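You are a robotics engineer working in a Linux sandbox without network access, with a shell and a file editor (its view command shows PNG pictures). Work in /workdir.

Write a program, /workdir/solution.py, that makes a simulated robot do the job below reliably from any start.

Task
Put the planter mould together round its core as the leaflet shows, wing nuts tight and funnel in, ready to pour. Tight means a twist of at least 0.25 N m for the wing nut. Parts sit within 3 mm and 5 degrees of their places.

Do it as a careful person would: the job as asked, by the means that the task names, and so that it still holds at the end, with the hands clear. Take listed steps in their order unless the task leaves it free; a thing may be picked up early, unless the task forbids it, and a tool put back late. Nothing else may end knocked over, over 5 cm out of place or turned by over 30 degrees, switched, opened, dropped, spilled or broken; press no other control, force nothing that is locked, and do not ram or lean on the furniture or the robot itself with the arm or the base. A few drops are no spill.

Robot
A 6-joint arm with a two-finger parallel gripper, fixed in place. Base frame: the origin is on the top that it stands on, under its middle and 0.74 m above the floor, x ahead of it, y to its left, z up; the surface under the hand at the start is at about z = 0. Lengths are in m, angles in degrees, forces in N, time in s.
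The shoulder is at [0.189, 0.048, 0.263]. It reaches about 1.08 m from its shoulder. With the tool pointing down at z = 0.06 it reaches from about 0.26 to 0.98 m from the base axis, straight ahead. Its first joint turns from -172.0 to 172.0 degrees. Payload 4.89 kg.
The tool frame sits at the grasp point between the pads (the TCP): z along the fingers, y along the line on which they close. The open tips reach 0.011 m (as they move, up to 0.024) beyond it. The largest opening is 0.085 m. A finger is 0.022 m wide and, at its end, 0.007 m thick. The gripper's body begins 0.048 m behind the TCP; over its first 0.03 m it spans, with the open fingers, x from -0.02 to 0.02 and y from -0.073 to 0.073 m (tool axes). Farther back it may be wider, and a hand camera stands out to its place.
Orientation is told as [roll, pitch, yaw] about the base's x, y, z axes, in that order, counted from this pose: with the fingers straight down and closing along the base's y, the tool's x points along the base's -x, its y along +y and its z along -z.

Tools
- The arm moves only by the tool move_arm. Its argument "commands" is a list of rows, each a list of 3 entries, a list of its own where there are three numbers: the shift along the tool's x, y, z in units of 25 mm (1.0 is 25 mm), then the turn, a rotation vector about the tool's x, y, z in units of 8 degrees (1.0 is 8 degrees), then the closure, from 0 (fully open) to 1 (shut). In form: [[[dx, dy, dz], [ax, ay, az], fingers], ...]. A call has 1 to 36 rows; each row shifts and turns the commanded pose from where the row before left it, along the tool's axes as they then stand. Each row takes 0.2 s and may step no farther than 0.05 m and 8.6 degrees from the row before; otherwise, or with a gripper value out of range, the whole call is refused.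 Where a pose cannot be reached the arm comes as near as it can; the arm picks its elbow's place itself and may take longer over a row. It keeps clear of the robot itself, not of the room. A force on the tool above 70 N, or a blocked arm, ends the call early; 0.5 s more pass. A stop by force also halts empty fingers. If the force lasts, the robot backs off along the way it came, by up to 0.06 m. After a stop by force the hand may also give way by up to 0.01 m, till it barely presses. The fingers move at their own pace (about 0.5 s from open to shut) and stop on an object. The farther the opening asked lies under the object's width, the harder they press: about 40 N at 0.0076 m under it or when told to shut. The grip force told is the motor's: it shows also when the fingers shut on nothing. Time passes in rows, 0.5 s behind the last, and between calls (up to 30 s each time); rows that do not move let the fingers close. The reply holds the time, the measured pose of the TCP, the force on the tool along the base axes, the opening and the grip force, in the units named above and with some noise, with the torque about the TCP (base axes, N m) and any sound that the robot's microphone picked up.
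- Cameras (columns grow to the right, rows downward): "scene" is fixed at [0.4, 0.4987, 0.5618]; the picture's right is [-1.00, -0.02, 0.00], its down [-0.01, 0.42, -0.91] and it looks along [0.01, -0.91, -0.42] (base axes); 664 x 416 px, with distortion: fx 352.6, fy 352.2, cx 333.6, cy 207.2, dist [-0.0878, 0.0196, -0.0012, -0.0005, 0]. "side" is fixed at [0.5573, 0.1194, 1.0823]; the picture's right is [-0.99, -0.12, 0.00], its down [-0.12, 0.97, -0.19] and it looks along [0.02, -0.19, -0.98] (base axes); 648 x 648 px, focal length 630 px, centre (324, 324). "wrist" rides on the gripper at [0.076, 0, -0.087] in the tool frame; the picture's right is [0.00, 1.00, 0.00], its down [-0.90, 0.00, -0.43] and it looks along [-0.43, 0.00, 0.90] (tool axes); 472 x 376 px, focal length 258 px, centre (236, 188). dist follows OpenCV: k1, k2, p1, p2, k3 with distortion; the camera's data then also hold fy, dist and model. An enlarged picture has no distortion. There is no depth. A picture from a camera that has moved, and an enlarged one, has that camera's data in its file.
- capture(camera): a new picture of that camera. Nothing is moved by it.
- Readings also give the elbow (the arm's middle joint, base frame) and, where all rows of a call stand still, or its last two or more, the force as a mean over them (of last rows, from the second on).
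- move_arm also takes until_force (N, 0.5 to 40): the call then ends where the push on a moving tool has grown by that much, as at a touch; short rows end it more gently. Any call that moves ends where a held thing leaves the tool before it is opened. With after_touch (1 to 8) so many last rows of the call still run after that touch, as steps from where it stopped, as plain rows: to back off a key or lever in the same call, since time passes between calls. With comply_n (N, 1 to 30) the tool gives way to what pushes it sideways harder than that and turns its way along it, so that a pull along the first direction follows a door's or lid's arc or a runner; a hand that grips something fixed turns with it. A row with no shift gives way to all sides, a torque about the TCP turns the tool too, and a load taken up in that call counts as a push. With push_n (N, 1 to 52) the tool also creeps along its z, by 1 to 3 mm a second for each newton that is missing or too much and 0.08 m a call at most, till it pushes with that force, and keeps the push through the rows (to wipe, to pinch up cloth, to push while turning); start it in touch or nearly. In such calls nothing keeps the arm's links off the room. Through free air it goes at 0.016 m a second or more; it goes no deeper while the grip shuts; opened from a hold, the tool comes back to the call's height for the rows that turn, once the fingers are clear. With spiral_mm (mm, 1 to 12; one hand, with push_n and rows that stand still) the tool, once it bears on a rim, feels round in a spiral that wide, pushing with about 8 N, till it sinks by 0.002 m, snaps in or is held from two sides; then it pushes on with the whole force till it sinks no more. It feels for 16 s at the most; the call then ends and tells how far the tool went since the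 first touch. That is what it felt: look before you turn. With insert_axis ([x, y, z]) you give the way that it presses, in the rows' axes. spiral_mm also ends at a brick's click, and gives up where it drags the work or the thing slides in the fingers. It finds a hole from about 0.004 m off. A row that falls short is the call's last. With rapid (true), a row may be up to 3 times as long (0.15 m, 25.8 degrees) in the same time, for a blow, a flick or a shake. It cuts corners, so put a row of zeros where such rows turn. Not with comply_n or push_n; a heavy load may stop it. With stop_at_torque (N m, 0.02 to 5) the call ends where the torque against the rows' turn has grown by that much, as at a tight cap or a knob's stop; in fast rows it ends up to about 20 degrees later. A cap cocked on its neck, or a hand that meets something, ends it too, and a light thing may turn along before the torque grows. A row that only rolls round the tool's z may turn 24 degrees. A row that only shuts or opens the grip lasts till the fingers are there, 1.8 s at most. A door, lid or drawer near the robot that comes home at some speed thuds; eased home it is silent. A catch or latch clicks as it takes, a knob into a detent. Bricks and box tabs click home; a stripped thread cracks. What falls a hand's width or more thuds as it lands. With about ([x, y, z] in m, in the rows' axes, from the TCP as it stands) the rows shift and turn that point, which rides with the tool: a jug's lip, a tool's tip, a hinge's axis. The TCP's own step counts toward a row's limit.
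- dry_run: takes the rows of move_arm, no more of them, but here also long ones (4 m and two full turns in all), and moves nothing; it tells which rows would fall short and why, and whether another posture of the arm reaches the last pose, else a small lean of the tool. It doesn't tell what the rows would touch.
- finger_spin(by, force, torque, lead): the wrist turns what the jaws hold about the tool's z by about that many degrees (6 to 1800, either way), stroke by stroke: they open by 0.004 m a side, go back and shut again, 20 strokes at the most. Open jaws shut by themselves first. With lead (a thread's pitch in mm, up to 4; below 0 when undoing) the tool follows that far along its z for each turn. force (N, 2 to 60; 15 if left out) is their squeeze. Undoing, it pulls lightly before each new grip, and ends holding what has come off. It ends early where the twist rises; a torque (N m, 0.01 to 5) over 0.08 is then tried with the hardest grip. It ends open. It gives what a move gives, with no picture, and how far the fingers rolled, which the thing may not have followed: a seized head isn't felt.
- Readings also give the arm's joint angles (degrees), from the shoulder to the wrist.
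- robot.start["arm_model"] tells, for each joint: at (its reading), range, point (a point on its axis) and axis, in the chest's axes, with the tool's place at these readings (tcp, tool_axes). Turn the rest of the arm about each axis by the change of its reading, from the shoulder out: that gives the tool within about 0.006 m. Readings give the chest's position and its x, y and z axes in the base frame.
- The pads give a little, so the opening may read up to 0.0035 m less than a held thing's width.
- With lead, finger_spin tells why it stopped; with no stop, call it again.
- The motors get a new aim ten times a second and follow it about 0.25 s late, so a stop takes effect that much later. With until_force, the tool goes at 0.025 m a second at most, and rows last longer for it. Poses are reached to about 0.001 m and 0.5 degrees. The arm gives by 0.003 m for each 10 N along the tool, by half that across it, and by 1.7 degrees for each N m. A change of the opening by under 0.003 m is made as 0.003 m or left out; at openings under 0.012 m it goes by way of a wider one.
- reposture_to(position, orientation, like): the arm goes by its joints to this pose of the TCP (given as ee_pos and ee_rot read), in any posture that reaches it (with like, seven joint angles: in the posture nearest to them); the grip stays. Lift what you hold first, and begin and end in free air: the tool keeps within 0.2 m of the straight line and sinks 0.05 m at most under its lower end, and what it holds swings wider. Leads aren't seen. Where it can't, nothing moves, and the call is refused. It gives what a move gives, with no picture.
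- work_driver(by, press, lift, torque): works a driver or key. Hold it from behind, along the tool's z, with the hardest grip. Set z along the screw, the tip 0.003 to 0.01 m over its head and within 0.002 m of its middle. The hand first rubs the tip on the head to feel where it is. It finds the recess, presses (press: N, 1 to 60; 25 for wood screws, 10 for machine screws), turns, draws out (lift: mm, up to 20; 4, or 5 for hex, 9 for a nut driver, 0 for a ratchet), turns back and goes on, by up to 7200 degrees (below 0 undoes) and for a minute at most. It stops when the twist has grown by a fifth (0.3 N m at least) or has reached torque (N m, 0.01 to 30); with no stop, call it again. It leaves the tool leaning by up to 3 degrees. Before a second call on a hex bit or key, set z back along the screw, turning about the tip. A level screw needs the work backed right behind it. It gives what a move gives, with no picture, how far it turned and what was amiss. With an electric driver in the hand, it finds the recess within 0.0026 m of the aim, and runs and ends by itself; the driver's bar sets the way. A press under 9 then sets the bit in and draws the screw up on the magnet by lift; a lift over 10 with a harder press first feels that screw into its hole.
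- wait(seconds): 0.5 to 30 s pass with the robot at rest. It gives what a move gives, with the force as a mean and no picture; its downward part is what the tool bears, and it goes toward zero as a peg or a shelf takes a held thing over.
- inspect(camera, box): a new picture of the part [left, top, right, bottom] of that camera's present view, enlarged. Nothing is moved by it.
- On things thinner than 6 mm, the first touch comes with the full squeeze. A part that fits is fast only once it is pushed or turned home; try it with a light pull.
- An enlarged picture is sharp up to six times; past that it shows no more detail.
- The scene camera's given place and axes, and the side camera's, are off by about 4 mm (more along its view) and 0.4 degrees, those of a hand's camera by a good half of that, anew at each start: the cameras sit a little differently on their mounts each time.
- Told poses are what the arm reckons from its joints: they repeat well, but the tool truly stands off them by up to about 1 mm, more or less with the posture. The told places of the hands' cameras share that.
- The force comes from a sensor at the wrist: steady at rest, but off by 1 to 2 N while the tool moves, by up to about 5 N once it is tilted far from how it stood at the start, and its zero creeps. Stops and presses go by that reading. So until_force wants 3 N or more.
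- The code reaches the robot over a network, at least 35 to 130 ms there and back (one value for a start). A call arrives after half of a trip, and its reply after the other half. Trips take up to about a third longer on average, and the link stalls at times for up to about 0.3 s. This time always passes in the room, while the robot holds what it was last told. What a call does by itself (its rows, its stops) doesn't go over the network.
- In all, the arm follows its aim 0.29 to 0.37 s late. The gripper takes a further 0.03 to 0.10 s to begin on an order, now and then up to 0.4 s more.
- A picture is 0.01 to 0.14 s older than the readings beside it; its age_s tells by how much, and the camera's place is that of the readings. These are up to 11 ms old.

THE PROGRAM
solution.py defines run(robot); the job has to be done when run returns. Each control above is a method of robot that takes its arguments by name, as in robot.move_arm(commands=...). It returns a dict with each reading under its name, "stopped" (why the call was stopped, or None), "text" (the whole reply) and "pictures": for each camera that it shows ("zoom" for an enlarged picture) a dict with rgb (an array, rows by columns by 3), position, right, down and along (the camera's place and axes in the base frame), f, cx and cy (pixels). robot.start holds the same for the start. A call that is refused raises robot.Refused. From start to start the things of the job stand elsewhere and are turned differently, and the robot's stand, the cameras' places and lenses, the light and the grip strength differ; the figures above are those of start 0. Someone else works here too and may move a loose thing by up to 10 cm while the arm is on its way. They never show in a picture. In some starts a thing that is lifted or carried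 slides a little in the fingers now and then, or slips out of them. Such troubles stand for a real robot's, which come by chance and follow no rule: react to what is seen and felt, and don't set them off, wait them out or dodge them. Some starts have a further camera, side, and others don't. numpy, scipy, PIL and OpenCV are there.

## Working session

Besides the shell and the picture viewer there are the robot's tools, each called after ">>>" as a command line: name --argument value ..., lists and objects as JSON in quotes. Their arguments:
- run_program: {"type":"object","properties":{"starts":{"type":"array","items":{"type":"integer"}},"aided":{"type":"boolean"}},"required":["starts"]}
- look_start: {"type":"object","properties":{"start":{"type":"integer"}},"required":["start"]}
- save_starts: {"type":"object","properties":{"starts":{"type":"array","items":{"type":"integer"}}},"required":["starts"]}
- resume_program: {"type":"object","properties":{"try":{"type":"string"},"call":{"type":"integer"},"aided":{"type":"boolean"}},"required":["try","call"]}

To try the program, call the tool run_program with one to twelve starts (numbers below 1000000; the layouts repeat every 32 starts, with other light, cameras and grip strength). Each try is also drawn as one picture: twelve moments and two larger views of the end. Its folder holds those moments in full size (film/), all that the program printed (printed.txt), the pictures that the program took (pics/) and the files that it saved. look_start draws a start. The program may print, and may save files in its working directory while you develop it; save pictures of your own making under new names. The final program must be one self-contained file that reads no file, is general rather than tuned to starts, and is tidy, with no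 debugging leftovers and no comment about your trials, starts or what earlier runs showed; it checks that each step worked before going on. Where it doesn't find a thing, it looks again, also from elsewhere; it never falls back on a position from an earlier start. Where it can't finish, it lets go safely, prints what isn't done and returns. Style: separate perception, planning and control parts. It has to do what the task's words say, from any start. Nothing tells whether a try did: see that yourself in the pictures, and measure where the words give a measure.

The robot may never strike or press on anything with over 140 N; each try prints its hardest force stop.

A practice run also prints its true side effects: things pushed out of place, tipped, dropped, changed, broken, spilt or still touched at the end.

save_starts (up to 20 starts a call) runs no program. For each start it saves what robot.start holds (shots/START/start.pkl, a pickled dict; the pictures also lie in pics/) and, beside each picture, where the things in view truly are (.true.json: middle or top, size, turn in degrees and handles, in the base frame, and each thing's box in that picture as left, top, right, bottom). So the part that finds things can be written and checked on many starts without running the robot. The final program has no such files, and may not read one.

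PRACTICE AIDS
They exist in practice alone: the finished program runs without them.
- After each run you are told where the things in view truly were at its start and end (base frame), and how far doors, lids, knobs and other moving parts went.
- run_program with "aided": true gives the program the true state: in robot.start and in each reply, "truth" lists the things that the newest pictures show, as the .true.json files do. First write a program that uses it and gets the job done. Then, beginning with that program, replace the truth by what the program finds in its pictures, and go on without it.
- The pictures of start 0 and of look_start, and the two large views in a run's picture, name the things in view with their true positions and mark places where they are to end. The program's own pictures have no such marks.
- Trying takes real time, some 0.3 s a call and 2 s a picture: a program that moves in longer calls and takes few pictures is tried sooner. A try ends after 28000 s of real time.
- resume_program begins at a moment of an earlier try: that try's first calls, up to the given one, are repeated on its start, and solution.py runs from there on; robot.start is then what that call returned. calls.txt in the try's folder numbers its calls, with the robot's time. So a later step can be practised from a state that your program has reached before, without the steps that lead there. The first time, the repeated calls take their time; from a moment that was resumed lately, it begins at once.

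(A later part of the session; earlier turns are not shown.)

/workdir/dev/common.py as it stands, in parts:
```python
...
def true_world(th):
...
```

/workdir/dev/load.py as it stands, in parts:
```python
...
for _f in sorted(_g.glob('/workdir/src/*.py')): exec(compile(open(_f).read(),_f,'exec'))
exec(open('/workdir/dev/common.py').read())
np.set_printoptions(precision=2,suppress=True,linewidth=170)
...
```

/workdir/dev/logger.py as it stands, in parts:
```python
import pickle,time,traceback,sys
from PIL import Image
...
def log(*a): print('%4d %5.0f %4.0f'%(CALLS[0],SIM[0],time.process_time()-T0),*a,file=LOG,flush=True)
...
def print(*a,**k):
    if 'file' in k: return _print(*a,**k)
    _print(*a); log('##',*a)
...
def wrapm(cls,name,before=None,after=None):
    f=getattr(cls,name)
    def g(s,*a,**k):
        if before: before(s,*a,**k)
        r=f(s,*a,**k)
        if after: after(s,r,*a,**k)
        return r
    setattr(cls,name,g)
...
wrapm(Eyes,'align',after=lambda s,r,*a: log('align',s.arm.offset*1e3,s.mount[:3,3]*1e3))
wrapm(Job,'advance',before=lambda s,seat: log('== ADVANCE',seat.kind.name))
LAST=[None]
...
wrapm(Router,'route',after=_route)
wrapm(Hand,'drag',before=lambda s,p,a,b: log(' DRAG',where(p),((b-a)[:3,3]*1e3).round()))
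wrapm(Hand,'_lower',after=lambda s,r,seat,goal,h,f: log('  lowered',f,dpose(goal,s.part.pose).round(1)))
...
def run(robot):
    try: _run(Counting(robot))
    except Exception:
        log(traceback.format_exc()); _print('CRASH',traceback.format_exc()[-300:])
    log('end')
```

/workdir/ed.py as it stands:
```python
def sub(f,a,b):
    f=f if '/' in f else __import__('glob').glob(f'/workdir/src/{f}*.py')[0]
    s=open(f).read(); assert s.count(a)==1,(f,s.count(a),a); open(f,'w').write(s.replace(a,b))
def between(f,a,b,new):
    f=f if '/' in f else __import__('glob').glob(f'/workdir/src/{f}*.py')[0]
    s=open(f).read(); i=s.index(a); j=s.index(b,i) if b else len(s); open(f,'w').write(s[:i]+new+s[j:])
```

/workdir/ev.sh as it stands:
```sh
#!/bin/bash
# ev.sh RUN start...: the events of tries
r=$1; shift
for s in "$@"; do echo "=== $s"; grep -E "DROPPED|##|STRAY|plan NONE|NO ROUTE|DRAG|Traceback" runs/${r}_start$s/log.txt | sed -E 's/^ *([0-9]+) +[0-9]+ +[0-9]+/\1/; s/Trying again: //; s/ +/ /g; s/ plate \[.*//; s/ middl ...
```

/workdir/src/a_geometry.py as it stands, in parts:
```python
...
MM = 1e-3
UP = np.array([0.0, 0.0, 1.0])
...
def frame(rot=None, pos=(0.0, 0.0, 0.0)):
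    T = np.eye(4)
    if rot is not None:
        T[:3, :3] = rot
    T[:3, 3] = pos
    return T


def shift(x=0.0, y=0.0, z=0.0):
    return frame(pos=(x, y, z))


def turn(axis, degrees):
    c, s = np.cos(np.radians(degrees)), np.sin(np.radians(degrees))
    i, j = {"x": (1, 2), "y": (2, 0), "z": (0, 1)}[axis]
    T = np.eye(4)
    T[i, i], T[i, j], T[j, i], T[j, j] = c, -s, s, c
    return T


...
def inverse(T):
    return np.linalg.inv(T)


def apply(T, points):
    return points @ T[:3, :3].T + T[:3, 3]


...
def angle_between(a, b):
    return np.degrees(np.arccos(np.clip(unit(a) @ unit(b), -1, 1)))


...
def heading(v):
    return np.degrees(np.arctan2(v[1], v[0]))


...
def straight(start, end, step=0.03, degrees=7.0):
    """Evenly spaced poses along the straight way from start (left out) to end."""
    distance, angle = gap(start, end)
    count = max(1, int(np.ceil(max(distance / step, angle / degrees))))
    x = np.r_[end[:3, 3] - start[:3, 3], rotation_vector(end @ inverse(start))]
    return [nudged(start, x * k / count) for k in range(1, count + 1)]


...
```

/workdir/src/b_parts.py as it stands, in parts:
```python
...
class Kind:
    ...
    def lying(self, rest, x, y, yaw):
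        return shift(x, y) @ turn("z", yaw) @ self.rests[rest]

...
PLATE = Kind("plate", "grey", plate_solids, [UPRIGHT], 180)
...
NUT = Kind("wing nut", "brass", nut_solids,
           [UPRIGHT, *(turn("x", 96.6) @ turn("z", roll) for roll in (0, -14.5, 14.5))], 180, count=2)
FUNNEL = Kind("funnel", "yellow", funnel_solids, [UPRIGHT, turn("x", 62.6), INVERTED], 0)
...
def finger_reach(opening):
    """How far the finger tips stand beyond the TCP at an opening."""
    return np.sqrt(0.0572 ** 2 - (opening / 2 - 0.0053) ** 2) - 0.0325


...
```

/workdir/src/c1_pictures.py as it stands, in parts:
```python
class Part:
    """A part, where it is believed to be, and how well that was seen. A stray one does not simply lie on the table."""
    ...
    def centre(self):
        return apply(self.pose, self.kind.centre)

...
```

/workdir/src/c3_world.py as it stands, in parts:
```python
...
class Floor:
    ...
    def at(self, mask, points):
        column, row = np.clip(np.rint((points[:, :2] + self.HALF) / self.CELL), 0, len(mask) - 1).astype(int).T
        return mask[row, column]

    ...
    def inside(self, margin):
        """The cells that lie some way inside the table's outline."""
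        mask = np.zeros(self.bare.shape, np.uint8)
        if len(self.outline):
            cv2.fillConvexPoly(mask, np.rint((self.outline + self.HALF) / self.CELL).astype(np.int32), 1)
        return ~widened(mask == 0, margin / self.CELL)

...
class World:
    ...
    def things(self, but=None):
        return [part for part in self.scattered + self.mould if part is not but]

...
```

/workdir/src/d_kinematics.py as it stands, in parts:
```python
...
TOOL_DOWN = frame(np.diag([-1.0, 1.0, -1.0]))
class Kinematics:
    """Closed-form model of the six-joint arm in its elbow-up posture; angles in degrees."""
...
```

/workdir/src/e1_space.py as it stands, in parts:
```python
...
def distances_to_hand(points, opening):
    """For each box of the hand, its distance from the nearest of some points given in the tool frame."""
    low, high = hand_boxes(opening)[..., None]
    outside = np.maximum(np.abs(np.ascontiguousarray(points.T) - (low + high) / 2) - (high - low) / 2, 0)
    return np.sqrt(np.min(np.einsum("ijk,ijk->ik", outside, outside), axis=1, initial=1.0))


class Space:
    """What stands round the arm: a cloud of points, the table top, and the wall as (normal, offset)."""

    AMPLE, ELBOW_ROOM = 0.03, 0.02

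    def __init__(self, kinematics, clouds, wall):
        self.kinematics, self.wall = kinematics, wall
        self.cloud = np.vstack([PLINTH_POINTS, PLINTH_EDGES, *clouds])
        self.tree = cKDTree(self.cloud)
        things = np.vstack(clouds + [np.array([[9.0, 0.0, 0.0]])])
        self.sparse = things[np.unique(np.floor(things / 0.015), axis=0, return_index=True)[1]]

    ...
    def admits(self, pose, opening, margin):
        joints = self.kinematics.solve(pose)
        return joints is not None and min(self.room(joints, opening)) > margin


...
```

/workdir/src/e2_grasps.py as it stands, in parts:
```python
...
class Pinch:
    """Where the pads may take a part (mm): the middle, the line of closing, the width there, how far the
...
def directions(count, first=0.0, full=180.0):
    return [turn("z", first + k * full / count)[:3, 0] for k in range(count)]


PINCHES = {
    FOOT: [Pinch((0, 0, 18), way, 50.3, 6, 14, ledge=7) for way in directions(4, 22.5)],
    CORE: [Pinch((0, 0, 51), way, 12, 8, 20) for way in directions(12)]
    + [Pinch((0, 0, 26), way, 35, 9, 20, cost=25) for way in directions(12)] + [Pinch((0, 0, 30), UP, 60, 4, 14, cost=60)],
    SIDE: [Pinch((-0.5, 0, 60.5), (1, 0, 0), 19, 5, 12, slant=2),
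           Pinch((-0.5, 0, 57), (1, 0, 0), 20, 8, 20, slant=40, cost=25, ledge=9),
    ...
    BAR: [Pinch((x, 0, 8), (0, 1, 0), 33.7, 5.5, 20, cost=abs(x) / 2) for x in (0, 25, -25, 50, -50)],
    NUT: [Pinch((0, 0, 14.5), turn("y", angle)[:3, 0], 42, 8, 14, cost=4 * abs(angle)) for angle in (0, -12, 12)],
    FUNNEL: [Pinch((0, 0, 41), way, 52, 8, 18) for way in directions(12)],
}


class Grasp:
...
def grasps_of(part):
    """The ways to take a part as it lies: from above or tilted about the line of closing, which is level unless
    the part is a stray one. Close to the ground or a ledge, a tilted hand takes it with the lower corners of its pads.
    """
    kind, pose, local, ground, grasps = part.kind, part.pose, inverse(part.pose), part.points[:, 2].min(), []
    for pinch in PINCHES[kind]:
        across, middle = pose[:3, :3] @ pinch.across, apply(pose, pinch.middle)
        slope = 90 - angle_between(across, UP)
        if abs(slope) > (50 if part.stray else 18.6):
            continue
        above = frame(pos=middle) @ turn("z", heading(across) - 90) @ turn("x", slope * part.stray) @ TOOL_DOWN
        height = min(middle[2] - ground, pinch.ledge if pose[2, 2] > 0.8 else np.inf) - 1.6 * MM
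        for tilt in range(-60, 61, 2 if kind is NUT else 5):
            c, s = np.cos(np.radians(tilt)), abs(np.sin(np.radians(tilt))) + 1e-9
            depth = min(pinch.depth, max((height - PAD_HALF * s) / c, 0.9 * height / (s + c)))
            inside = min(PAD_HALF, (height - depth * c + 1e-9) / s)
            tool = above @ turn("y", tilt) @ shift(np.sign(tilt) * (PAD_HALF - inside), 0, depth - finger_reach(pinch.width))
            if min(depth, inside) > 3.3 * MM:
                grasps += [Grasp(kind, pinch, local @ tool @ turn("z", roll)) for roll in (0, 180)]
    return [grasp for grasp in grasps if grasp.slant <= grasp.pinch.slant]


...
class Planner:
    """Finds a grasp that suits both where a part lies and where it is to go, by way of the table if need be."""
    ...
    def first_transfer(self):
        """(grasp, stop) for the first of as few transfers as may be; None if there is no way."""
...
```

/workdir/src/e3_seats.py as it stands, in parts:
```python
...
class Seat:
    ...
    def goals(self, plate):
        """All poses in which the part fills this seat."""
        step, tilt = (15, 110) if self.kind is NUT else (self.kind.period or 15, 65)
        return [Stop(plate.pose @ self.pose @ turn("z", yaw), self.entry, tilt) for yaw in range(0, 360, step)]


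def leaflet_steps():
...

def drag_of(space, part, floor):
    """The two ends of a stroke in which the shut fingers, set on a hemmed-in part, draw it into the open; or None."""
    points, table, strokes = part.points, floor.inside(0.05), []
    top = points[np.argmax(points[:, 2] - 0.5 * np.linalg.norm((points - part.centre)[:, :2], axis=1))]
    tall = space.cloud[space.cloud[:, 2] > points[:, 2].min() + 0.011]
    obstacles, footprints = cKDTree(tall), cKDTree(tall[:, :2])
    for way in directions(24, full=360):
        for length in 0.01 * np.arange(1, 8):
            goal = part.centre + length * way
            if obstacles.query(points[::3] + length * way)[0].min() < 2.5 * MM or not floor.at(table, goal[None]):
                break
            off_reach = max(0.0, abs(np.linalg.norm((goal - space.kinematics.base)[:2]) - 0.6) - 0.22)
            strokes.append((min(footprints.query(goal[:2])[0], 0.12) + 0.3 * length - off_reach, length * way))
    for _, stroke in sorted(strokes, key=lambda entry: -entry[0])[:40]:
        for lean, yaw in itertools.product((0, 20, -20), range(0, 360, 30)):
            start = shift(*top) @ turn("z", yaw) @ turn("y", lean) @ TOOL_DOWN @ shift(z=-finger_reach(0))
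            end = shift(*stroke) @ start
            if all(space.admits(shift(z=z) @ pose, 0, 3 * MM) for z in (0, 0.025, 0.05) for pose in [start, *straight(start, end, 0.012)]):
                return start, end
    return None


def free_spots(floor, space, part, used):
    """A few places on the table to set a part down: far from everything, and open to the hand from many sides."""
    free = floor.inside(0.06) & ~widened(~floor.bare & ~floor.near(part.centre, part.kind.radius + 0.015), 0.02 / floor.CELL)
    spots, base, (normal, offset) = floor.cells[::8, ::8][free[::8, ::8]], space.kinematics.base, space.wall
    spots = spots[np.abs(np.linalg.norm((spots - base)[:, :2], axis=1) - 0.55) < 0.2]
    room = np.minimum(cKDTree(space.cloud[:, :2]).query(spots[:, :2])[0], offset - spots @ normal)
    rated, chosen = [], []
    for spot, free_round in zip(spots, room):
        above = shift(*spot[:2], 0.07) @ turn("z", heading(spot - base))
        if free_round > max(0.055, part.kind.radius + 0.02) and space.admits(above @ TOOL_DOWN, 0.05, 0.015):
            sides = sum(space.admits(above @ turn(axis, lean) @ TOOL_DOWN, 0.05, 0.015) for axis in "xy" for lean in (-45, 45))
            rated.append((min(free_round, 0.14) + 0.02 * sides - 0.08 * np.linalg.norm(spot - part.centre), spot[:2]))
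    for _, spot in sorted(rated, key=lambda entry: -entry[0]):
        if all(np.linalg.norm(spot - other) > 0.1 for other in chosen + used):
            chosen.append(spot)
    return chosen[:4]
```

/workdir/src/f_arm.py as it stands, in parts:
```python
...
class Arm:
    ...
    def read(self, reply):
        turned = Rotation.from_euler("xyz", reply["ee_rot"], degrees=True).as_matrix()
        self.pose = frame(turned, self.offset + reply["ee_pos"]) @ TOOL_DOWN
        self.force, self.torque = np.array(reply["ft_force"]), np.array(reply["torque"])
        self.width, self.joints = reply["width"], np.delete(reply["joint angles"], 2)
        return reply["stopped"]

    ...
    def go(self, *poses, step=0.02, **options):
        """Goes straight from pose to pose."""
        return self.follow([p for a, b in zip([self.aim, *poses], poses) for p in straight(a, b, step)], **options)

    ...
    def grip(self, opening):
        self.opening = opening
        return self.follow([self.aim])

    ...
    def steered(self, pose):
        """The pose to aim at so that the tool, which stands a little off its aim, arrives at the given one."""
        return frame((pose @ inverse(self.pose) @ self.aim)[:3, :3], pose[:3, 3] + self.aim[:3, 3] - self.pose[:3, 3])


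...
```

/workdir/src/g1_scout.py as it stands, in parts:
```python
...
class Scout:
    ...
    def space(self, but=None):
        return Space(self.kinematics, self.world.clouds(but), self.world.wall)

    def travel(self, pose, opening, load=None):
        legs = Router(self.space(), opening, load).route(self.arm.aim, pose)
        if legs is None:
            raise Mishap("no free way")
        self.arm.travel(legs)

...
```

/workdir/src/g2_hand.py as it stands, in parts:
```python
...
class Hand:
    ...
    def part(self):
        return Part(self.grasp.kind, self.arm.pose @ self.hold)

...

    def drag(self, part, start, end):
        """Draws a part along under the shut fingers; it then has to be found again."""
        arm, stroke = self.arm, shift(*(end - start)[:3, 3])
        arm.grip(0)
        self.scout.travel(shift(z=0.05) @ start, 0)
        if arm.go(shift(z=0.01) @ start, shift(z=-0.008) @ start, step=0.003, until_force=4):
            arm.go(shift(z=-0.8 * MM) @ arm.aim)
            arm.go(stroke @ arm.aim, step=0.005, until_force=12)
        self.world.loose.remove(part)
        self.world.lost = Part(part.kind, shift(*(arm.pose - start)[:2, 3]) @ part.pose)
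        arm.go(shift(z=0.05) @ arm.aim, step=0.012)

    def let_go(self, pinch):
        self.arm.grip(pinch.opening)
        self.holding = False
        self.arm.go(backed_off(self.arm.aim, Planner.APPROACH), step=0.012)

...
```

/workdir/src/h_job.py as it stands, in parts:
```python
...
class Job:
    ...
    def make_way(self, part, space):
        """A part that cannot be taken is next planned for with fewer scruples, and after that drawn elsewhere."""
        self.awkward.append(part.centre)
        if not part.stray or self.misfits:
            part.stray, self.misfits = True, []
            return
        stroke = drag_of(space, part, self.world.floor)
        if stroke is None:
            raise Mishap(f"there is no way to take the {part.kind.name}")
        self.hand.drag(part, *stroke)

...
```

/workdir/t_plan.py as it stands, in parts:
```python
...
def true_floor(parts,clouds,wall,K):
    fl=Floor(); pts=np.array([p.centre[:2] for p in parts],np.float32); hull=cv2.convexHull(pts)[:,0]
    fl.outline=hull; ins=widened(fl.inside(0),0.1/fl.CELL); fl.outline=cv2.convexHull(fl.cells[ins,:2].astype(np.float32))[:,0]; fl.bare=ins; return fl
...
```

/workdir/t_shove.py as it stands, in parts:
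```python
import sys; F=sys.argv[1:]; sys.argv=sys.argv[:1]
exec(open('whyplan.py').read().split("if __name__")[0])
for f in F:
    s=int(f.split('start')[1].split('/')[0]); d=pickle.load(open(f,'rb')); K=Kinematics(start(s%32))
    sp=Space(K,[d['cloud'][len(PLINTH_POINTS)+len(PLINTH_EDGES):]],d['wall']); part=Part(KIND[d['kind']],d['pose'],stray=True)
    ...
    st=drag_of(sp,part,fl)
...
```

```bash
cd /workdir && cat > e.py <<'E'
from ed import *
between('e3','def drag_of(','def free_spots(','''def shove_of(space, part, floor):
    """The two ends of a stroke with which the shut fingers push a hemmed-in part into the open; or None."""
    points, height, table, strokes = part.points, part.centre[2] + 2 * MM, floor.inside(0.05), []
    tall = space.cloud[space.cloud[:, 2] > points[:, 2].min() + 0.011]
    obstacles, footprints = cKDTree(tall), cKDTree(tall[:, :2])
    for way in directions(24, full=360):
        for length in 0.01 * np.arange(1, 7):
            goal = part.centre + length * way
            if obstacles.query(points[::3] + length * way)[0].min() < 2.5 * MM or not floor.at(table, goal[None]):
                break
            off_reach = max(0.0, abs(np.linalg.norm((goal - space.kinematics.base)[:2]) - 0.6) - 0.22)
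            strokes.append((min(footprints.query(goal[:2])[0], 0.12) + 0.5 * length - off_reach, heading(way), length))
    for _, way, length in sorted(strokes, reverse=True):
        track = shift(*part.centre[:2], height) @ turn("z", way)
        x, y, z = apply(inverse(track), points).T
        contact = np.min(x, initial=0, where=(np.abs(y) < 0.015) & (z > -2 * MM))
        for lean, yaw in itertools.product((0, 20, -20, 35, -35), range(0, 360, 30)):
            hand = turn("z", yaw) @ turn("y", lean) @ TOOL_DOWN @ shift(z=-finger_reach(0))
            start, end = (track @ shift(contact + along) @ hand for along in (-0.017, length - 0.008))
            poses = [start, *straight(start, end, 0.015)]
            if distances_to_hand(apply(inverse(start), points), 0).min() > 2 * MM and all(
                    space.admits(shift(z=lift) @ pose, 0, 2.5 * MM) for lift in (0, 0.025, 0.05) for pose in poses):
                return start, end
    return None


''')
between('g2','    def drag(','    def let_go(','''    def shove(self, part, start, end):
        """Pushes a part with the shut fingers; it then has to be found again."""
        arm = self.arm
        arm.grip(0)
        self.scout.travel(shift(z=0.05) @ start, 0)
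        if not arm.go(arm.steered(start), step=0.005, until_force=6):
            arm.go(arm.steered(end), step=0.005, until_force=8)
        self.world.loose.remove(part)
        self.world.lost = Part(part.kind, shift(*0.8 * (arm.pose - start)[:2, 3]) @ part.pose)
        arm.go(shift(z=0.05) @ arm.aim, step=0.012)

''')
sub('h_','drag_of','shove_of'); sub('h_','hand.drag','hand.shove'); sub('h_','and after that drawn elsewhere','and after that pushed elsewhere')
sub('/workdir/dev/logger.py',"wrapm(Hand,'drag',before=lambda s,p,a,b: log(' DRAG'","wrapm(Hand,'shove',before=lambda s,p,a,b: log(' SHOVE'")
sub('/workdir/dev/logger.py',"    log('end')","    log('end','rss',resource.getrusage(resource.RUSAGE_SELF).ru_maxrss//1024)")
sub('/workdir/dev/logger.py',"import pickle,time,traceback,sys","import pickle,time,traceback,sys,resource")
sub('/workdir/dev/logger.py',"log('== ADVANCE',seat.kind.name)","log('== ADVANCE',seat.kind.name,'rss',resource.getrusage(resource.RUSAGE_SELF).ru_maxrss//1024)")
sub('/workdir/ev.sh','DRAG','SHOVE')
sub('e1','AMPLE, ELBOW_ROOM = 0.03, 0.02','AMPLE, ELBOW_ROOM = 0.03, np.array([20, 20, 20, 18, 18, 6]) * MM')
sub('/workdir/dev/common.py','r+.02','r+Space.ELBOW_ROOM')
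sub('e2','''    NUT: [Pinch((0, 0, 14.5), turn("y", angle)[:3, 0], 42, 8, 14, cost=4 * abs(angle)) for angle in (0, -12, 12)],
    FUNNEL: [Pinch((0, 0, 41), way, 52, 8, 18) for way in directions(12)],
''','''    NUT: [Pinch((0, 0, 14.5), turn("y", angle)[:3, 0], 42, 8, 14, cost=4 * abs(angle)) for angle in (0, -12, 12)]
    + [Pinch((0, 0, 7), (0, 1, 0), 17.8, 4.5, 14, slant=30, cost=40)],
    FUNNEL: [Pinch((0, 0, 41), way, 52, 8, 18) for way in directions(12)]
    + [Pinch((0, 0, 5), way, 14.6, 4, 16, cost=40) for way in directions(6)],
''')
between('e2','''    """The ways to take a part as it lies: from above''','''        height = min(middle''','''    """The ways to take a part as it lies: from above or tilted about the line of closing, which is level or, for
    a stray part, may slope with it. Close to the ground or a ledge, a tilted hand takes it with its pads' lower corners.
    """
    kind, pose, local, ground, grasps = part.kind, part.pose, inverse(part.pose), part.points[:, 2].min(), []
    for pinch, sloping in itertools.product(PINCHES[kind], range(1 + part.stray)):
        across, middle = pose[:3, :3] @ pinch.across, apply(pose, pinch.middle)
        slope = 90 - angle_between(across, UP)
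        if not (3 < abs(slope) < 50 if sloping else abs(slope) < 18.6):
            continue
        above = frame(pos=middle) @ turn("z", heading(across) - 90) @ turn("x", slope * sloping) @ TOOL_DOWN
''')
E
python3 e.py && sed -i 's/drag_of/shove_of/' t_shove.py && python3 t_shove.py runs/023_start51/plan159.pkl runs/023_start44/plan044.pkl runs/025_start62/plan160.pkl runs/025_start36/plan186.pkl runs/025_start51/plan130.pkl $(ls runs/025_start37/plan*.pkl | head -1) $(ls runs/025_start36/plan*.pkl | head -2 | tail -1) $(ls runs/025_start51/plan*.pkl | tail -3 | head -1) | sed 's/array//g; s/  */ /g'
cat > t_rests.py <<'E'
exec(open('t_plan.py').read().split('for s in (map')[0])
rng=np.random.default_rng(1); s=int(sys.argv[1]); K=Kinematics(start(s)); parts,clouds,wall=true_world(things(s)); fl=true_floor(parts,clouds,wall,K)
plate=[p for p in parts if p.kind is PLATE][0]; seats=leaflet_steps()
for i,seat in enumerate(seats):
    if i in (3,4,8): continue
    mould=[plate]+[Part(t.kind,plate.pose@t.pose) for t in seats[:i]]
    sp=Space(K,clouds+[p.points for p in mould],wall); home=[p for p in parts if p.kind is seat.kind][0].centre
    for rest in range(len(seat.kind.rests)):
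        out=[]
        for yaw in rng.uniform(0,360,3):
            spots=free_spots(fl,sp,Part(seat.kind,shift(*home)),[]); part=Part(seat.kind,seat.kind.lying(rest,*spots[1],yaw)); txt=''; t0=time.time()
            for n in range(4):
                r=Planner(sp,part,seat.goals(plate),spots).first_transfer()
                if r is None: txt+='NONE'; break
                g,goal=r; txt+='w%.0f:%.0f>%.0f '%(g.pinch.width*1e3,*(angle_between((x.pose@g.tool)[:3,2],-UP) for x in (part,goal))); part.pose=goal.pose
                if goal.grasps is None: break
            out.append(txt+('(%.0fs)'%(time.time()-t0))*(time.time()-t0>10))
        print(i,seat.kind.name,'rest',rest,'|'.join(out),flush=True)
E
timeout 500 python3 t_rests.py 0
```

```text
runs/023_start51/plan159.pkl side piece [ 149. -283. 34.] plan None 0s shove (([ 119., -283., 56.]), ([69., 0., 0.]), 'tilt 35') 0s
runs/023_start44/plan044.pkl core [ 134. -506. 39.] plan None 0s shove (([ 96., -538., 64.]), ([60., 34., 0.]), 'tilt 20') 0s
runs/025_start62/plan160.pkl wing nut [ 514. -710. 8.] plan None 0s shove (([ 548., -717., 33.]), ([-69., 0., 0.]), 'tilt 20') 0s
runs/025_start36/plan186.pkl wing nut [ 28. -551. 11.] plan (0.0178, True) 1s shove (([ 49., -558., 33.]), ([-67., -18., 0.]), 'tilt 35') 0s
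runs/025_start51/plan130.pkl wing nut [ 193. -276. 12.] plan (0.0178, False) 1s shove (([ 178., -268., 37.]), ([ 60., -35., 0.]), 'tilt 20') 0s
runs/025_start37/plan042.pkl core [ 222. -440. 38.] plan None 0s shove (([ 266., -459., 63.]), ([-67., 18., 0.]), 'tilt 20') 0s
runs/025_start36/plan134.pkl wing nut [ 378. -745. 7.] plan None 0s shove (([ 411., -745., 34.]), ([-69., 0., 0.]), 'tilt 0') 0s
runs/025_start51/plan197.pkl funnel [ 213. -210. 25.] plan None 1s shove (([ 188., -203., 50.]), ([ 67., -18., 0.]), 'tilt 20') 0s
0 foot piece rest 0 w50:0>0 |w50:0>0 |w50:0>0 
1 core rest 0 w12:0>0 |w12:0>0 |w12:0>0 
1 core rest 1 w35:35>59 |w35:35>59 |w35:35>59 
2 side piece rest 0 w19:0>0 |w19:0>0 |w19:0>0 
2 side piece rest 1 w65:35>55 w19:0>0 |w65:35>55 w19:0>0 |w65:35>55 w19:0>0 
2 side piece rest 2 w65:0>0 w65:30>60 w19:0>0 |w65:35>55 w19:0>0 |w65:0>0 w65:30>60 w19:0>0 
2 side piece rest 3 w65:35>55 w19:0>0 |w65:35>55 w19:0>0 |w65:35>55 w19:0>0 
2 side piece rest 4 NONE|NONE|NONE
5 side piece rest 0 w19:0>0 |w19:0>0 |w19:0>0 
5 side piece rest 1 w65:35>55 w19:0>0 |w65:35>55 w19:0>0 |w65:0>0 w65:30>60 w19:0>0 
5 side piece rest 2 w65:0>0 w65:25>65 w19:0>0 |w65:35>55 w19:0>0 |w65:0>0 w65:35>55 w19:0>0 
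5 side piece rest 3 w65:55>35 w19:0>0 |w65:0>0 w65:35>55 w19:0>0 |w65:45>45 w19:0>0 
5 side piece rest 4 NONE|NONE|NONE
6 collar rest 0 w7:0>0 |w7:0>0 |w7:0>0 
6 collar rest 1 NONE|w7:55>35 w7:0>0 |w7:55>35 w7:0>0 
7 clamp bar rest 0 w34:0>0 |w34:0>0 |w34:0>0 
7 clamp bar rest 1 NONE|NONE|NONE
9 wing nut rest 0 w42:0>0 |w42:0>0 |w42:0>0 
9 wing nut rest 1 w42:22>75 |w42:30>67 |w42:22>75 
9 wing nut rest 2 w42:24>73 |w42:24>73 |w42:24>73 
9 wing nut rest 3 w42:22>75 |w42:22>75 |w42:14>83 
10 funnel rest 0 w52:0>0 |w52:0>0 |w52:0>0 
10 funnel rest 1 w52:40>23 |w52:25>38 |w52:25>38 
10 funnel rest 2 NONE|NONE|NONE
```

```bash
cd /workdir; ls; ls src dev snap runs | head -120; wc -l src/*
```

```text
P.pkl
P2.pkl
P3.pkl
build.py
ctx.sh
dev
e.py
ed.py
ev.sh
geo
lg.sh
log.txt
m_scene0.png
m_scene1.png
m_side0.png
m_side1.png
mont.py
o1.txt
o2.txt
pics
plan_all.sh
runs
shots
slips.py
snap
solution.py
src
st.sh
start0
t.py
t2.py
t_hue.py
t_leaf.py
t_list.py
t_plan.py
t_rests.py
t_route.py
t_s2.py
t_shove.py
t_stray.py
t_tr.py
truthlib.py
v.png
v1.png
v2.png
whyplan.py
whyroute.py
dev:
_state.py
collect.py
common.py
dropper.py
exp1.py
load.py
logger.py
mk_nut.py
probe_base.py
probe_dry.py
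run1.py
run2.py
run3.py
shapefit.py
shapes0.py
t_rec.py
truthworld.py

runs:
003_start0
004_start7
005_start0
006_start0
007_start0
008_start11
008_start16
008_start22
008_start7
009_start0
010_start0
011_start0
012_start0
013_start0
014_start0
015_start0
016_start0
017_start0
017_start1
017_start11
017_start12
017_start14
017_start16
017_start19
017_start2
017_start22
017_start30
017_start6
017_start9
018_start0
018_start1
019_start10
019_start11
019_start12
019_start13
019_start2
019_start3
019_start4
019_start5
019_start6
019_start7
019_start8
019_start9
020_start10
020_start11
020_start12
020_start13
020_start2
020_start3
020_start4
020_start5
020_start6
020_start7
020_start8
020_start9
021_start14
021_start15
021_start16
021_start17
021_start18
021_start19
021_start20
021_start21
021_start22
021_start23
021_start24
021_start25
022_start0
022_start1
022_start12
022_start19
022_start26
022_start27
022_start28
022_start29
022_start30
022_start31
022_start4
022_start9
023_start33
023_start34
023_start36
023_start37
023_start39
023_start41
023_start44
023_start48
023_start51
023_start54
023_start60
023_start61
025_start33
025_start34
025_start36
025_start37
025_start38
025_start44
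025_start51
025_start57
025_start58
   185 src/a_geometry.py
   169 src/b_parts.py
   320 src/c1_pictures.py
   192 src/c2_recognition.py
   239 src/c3_world.py
    81 src/d_kinematics.py
   176 src/e1_space.py
   183 src/e2_grasps.py
    98 src/e3_seats.py
   128 src/f_arm.py
   183 src/g1_scout.py
   275 src/g2_hand.py
   153 src/h_job.py
  2382 total
```

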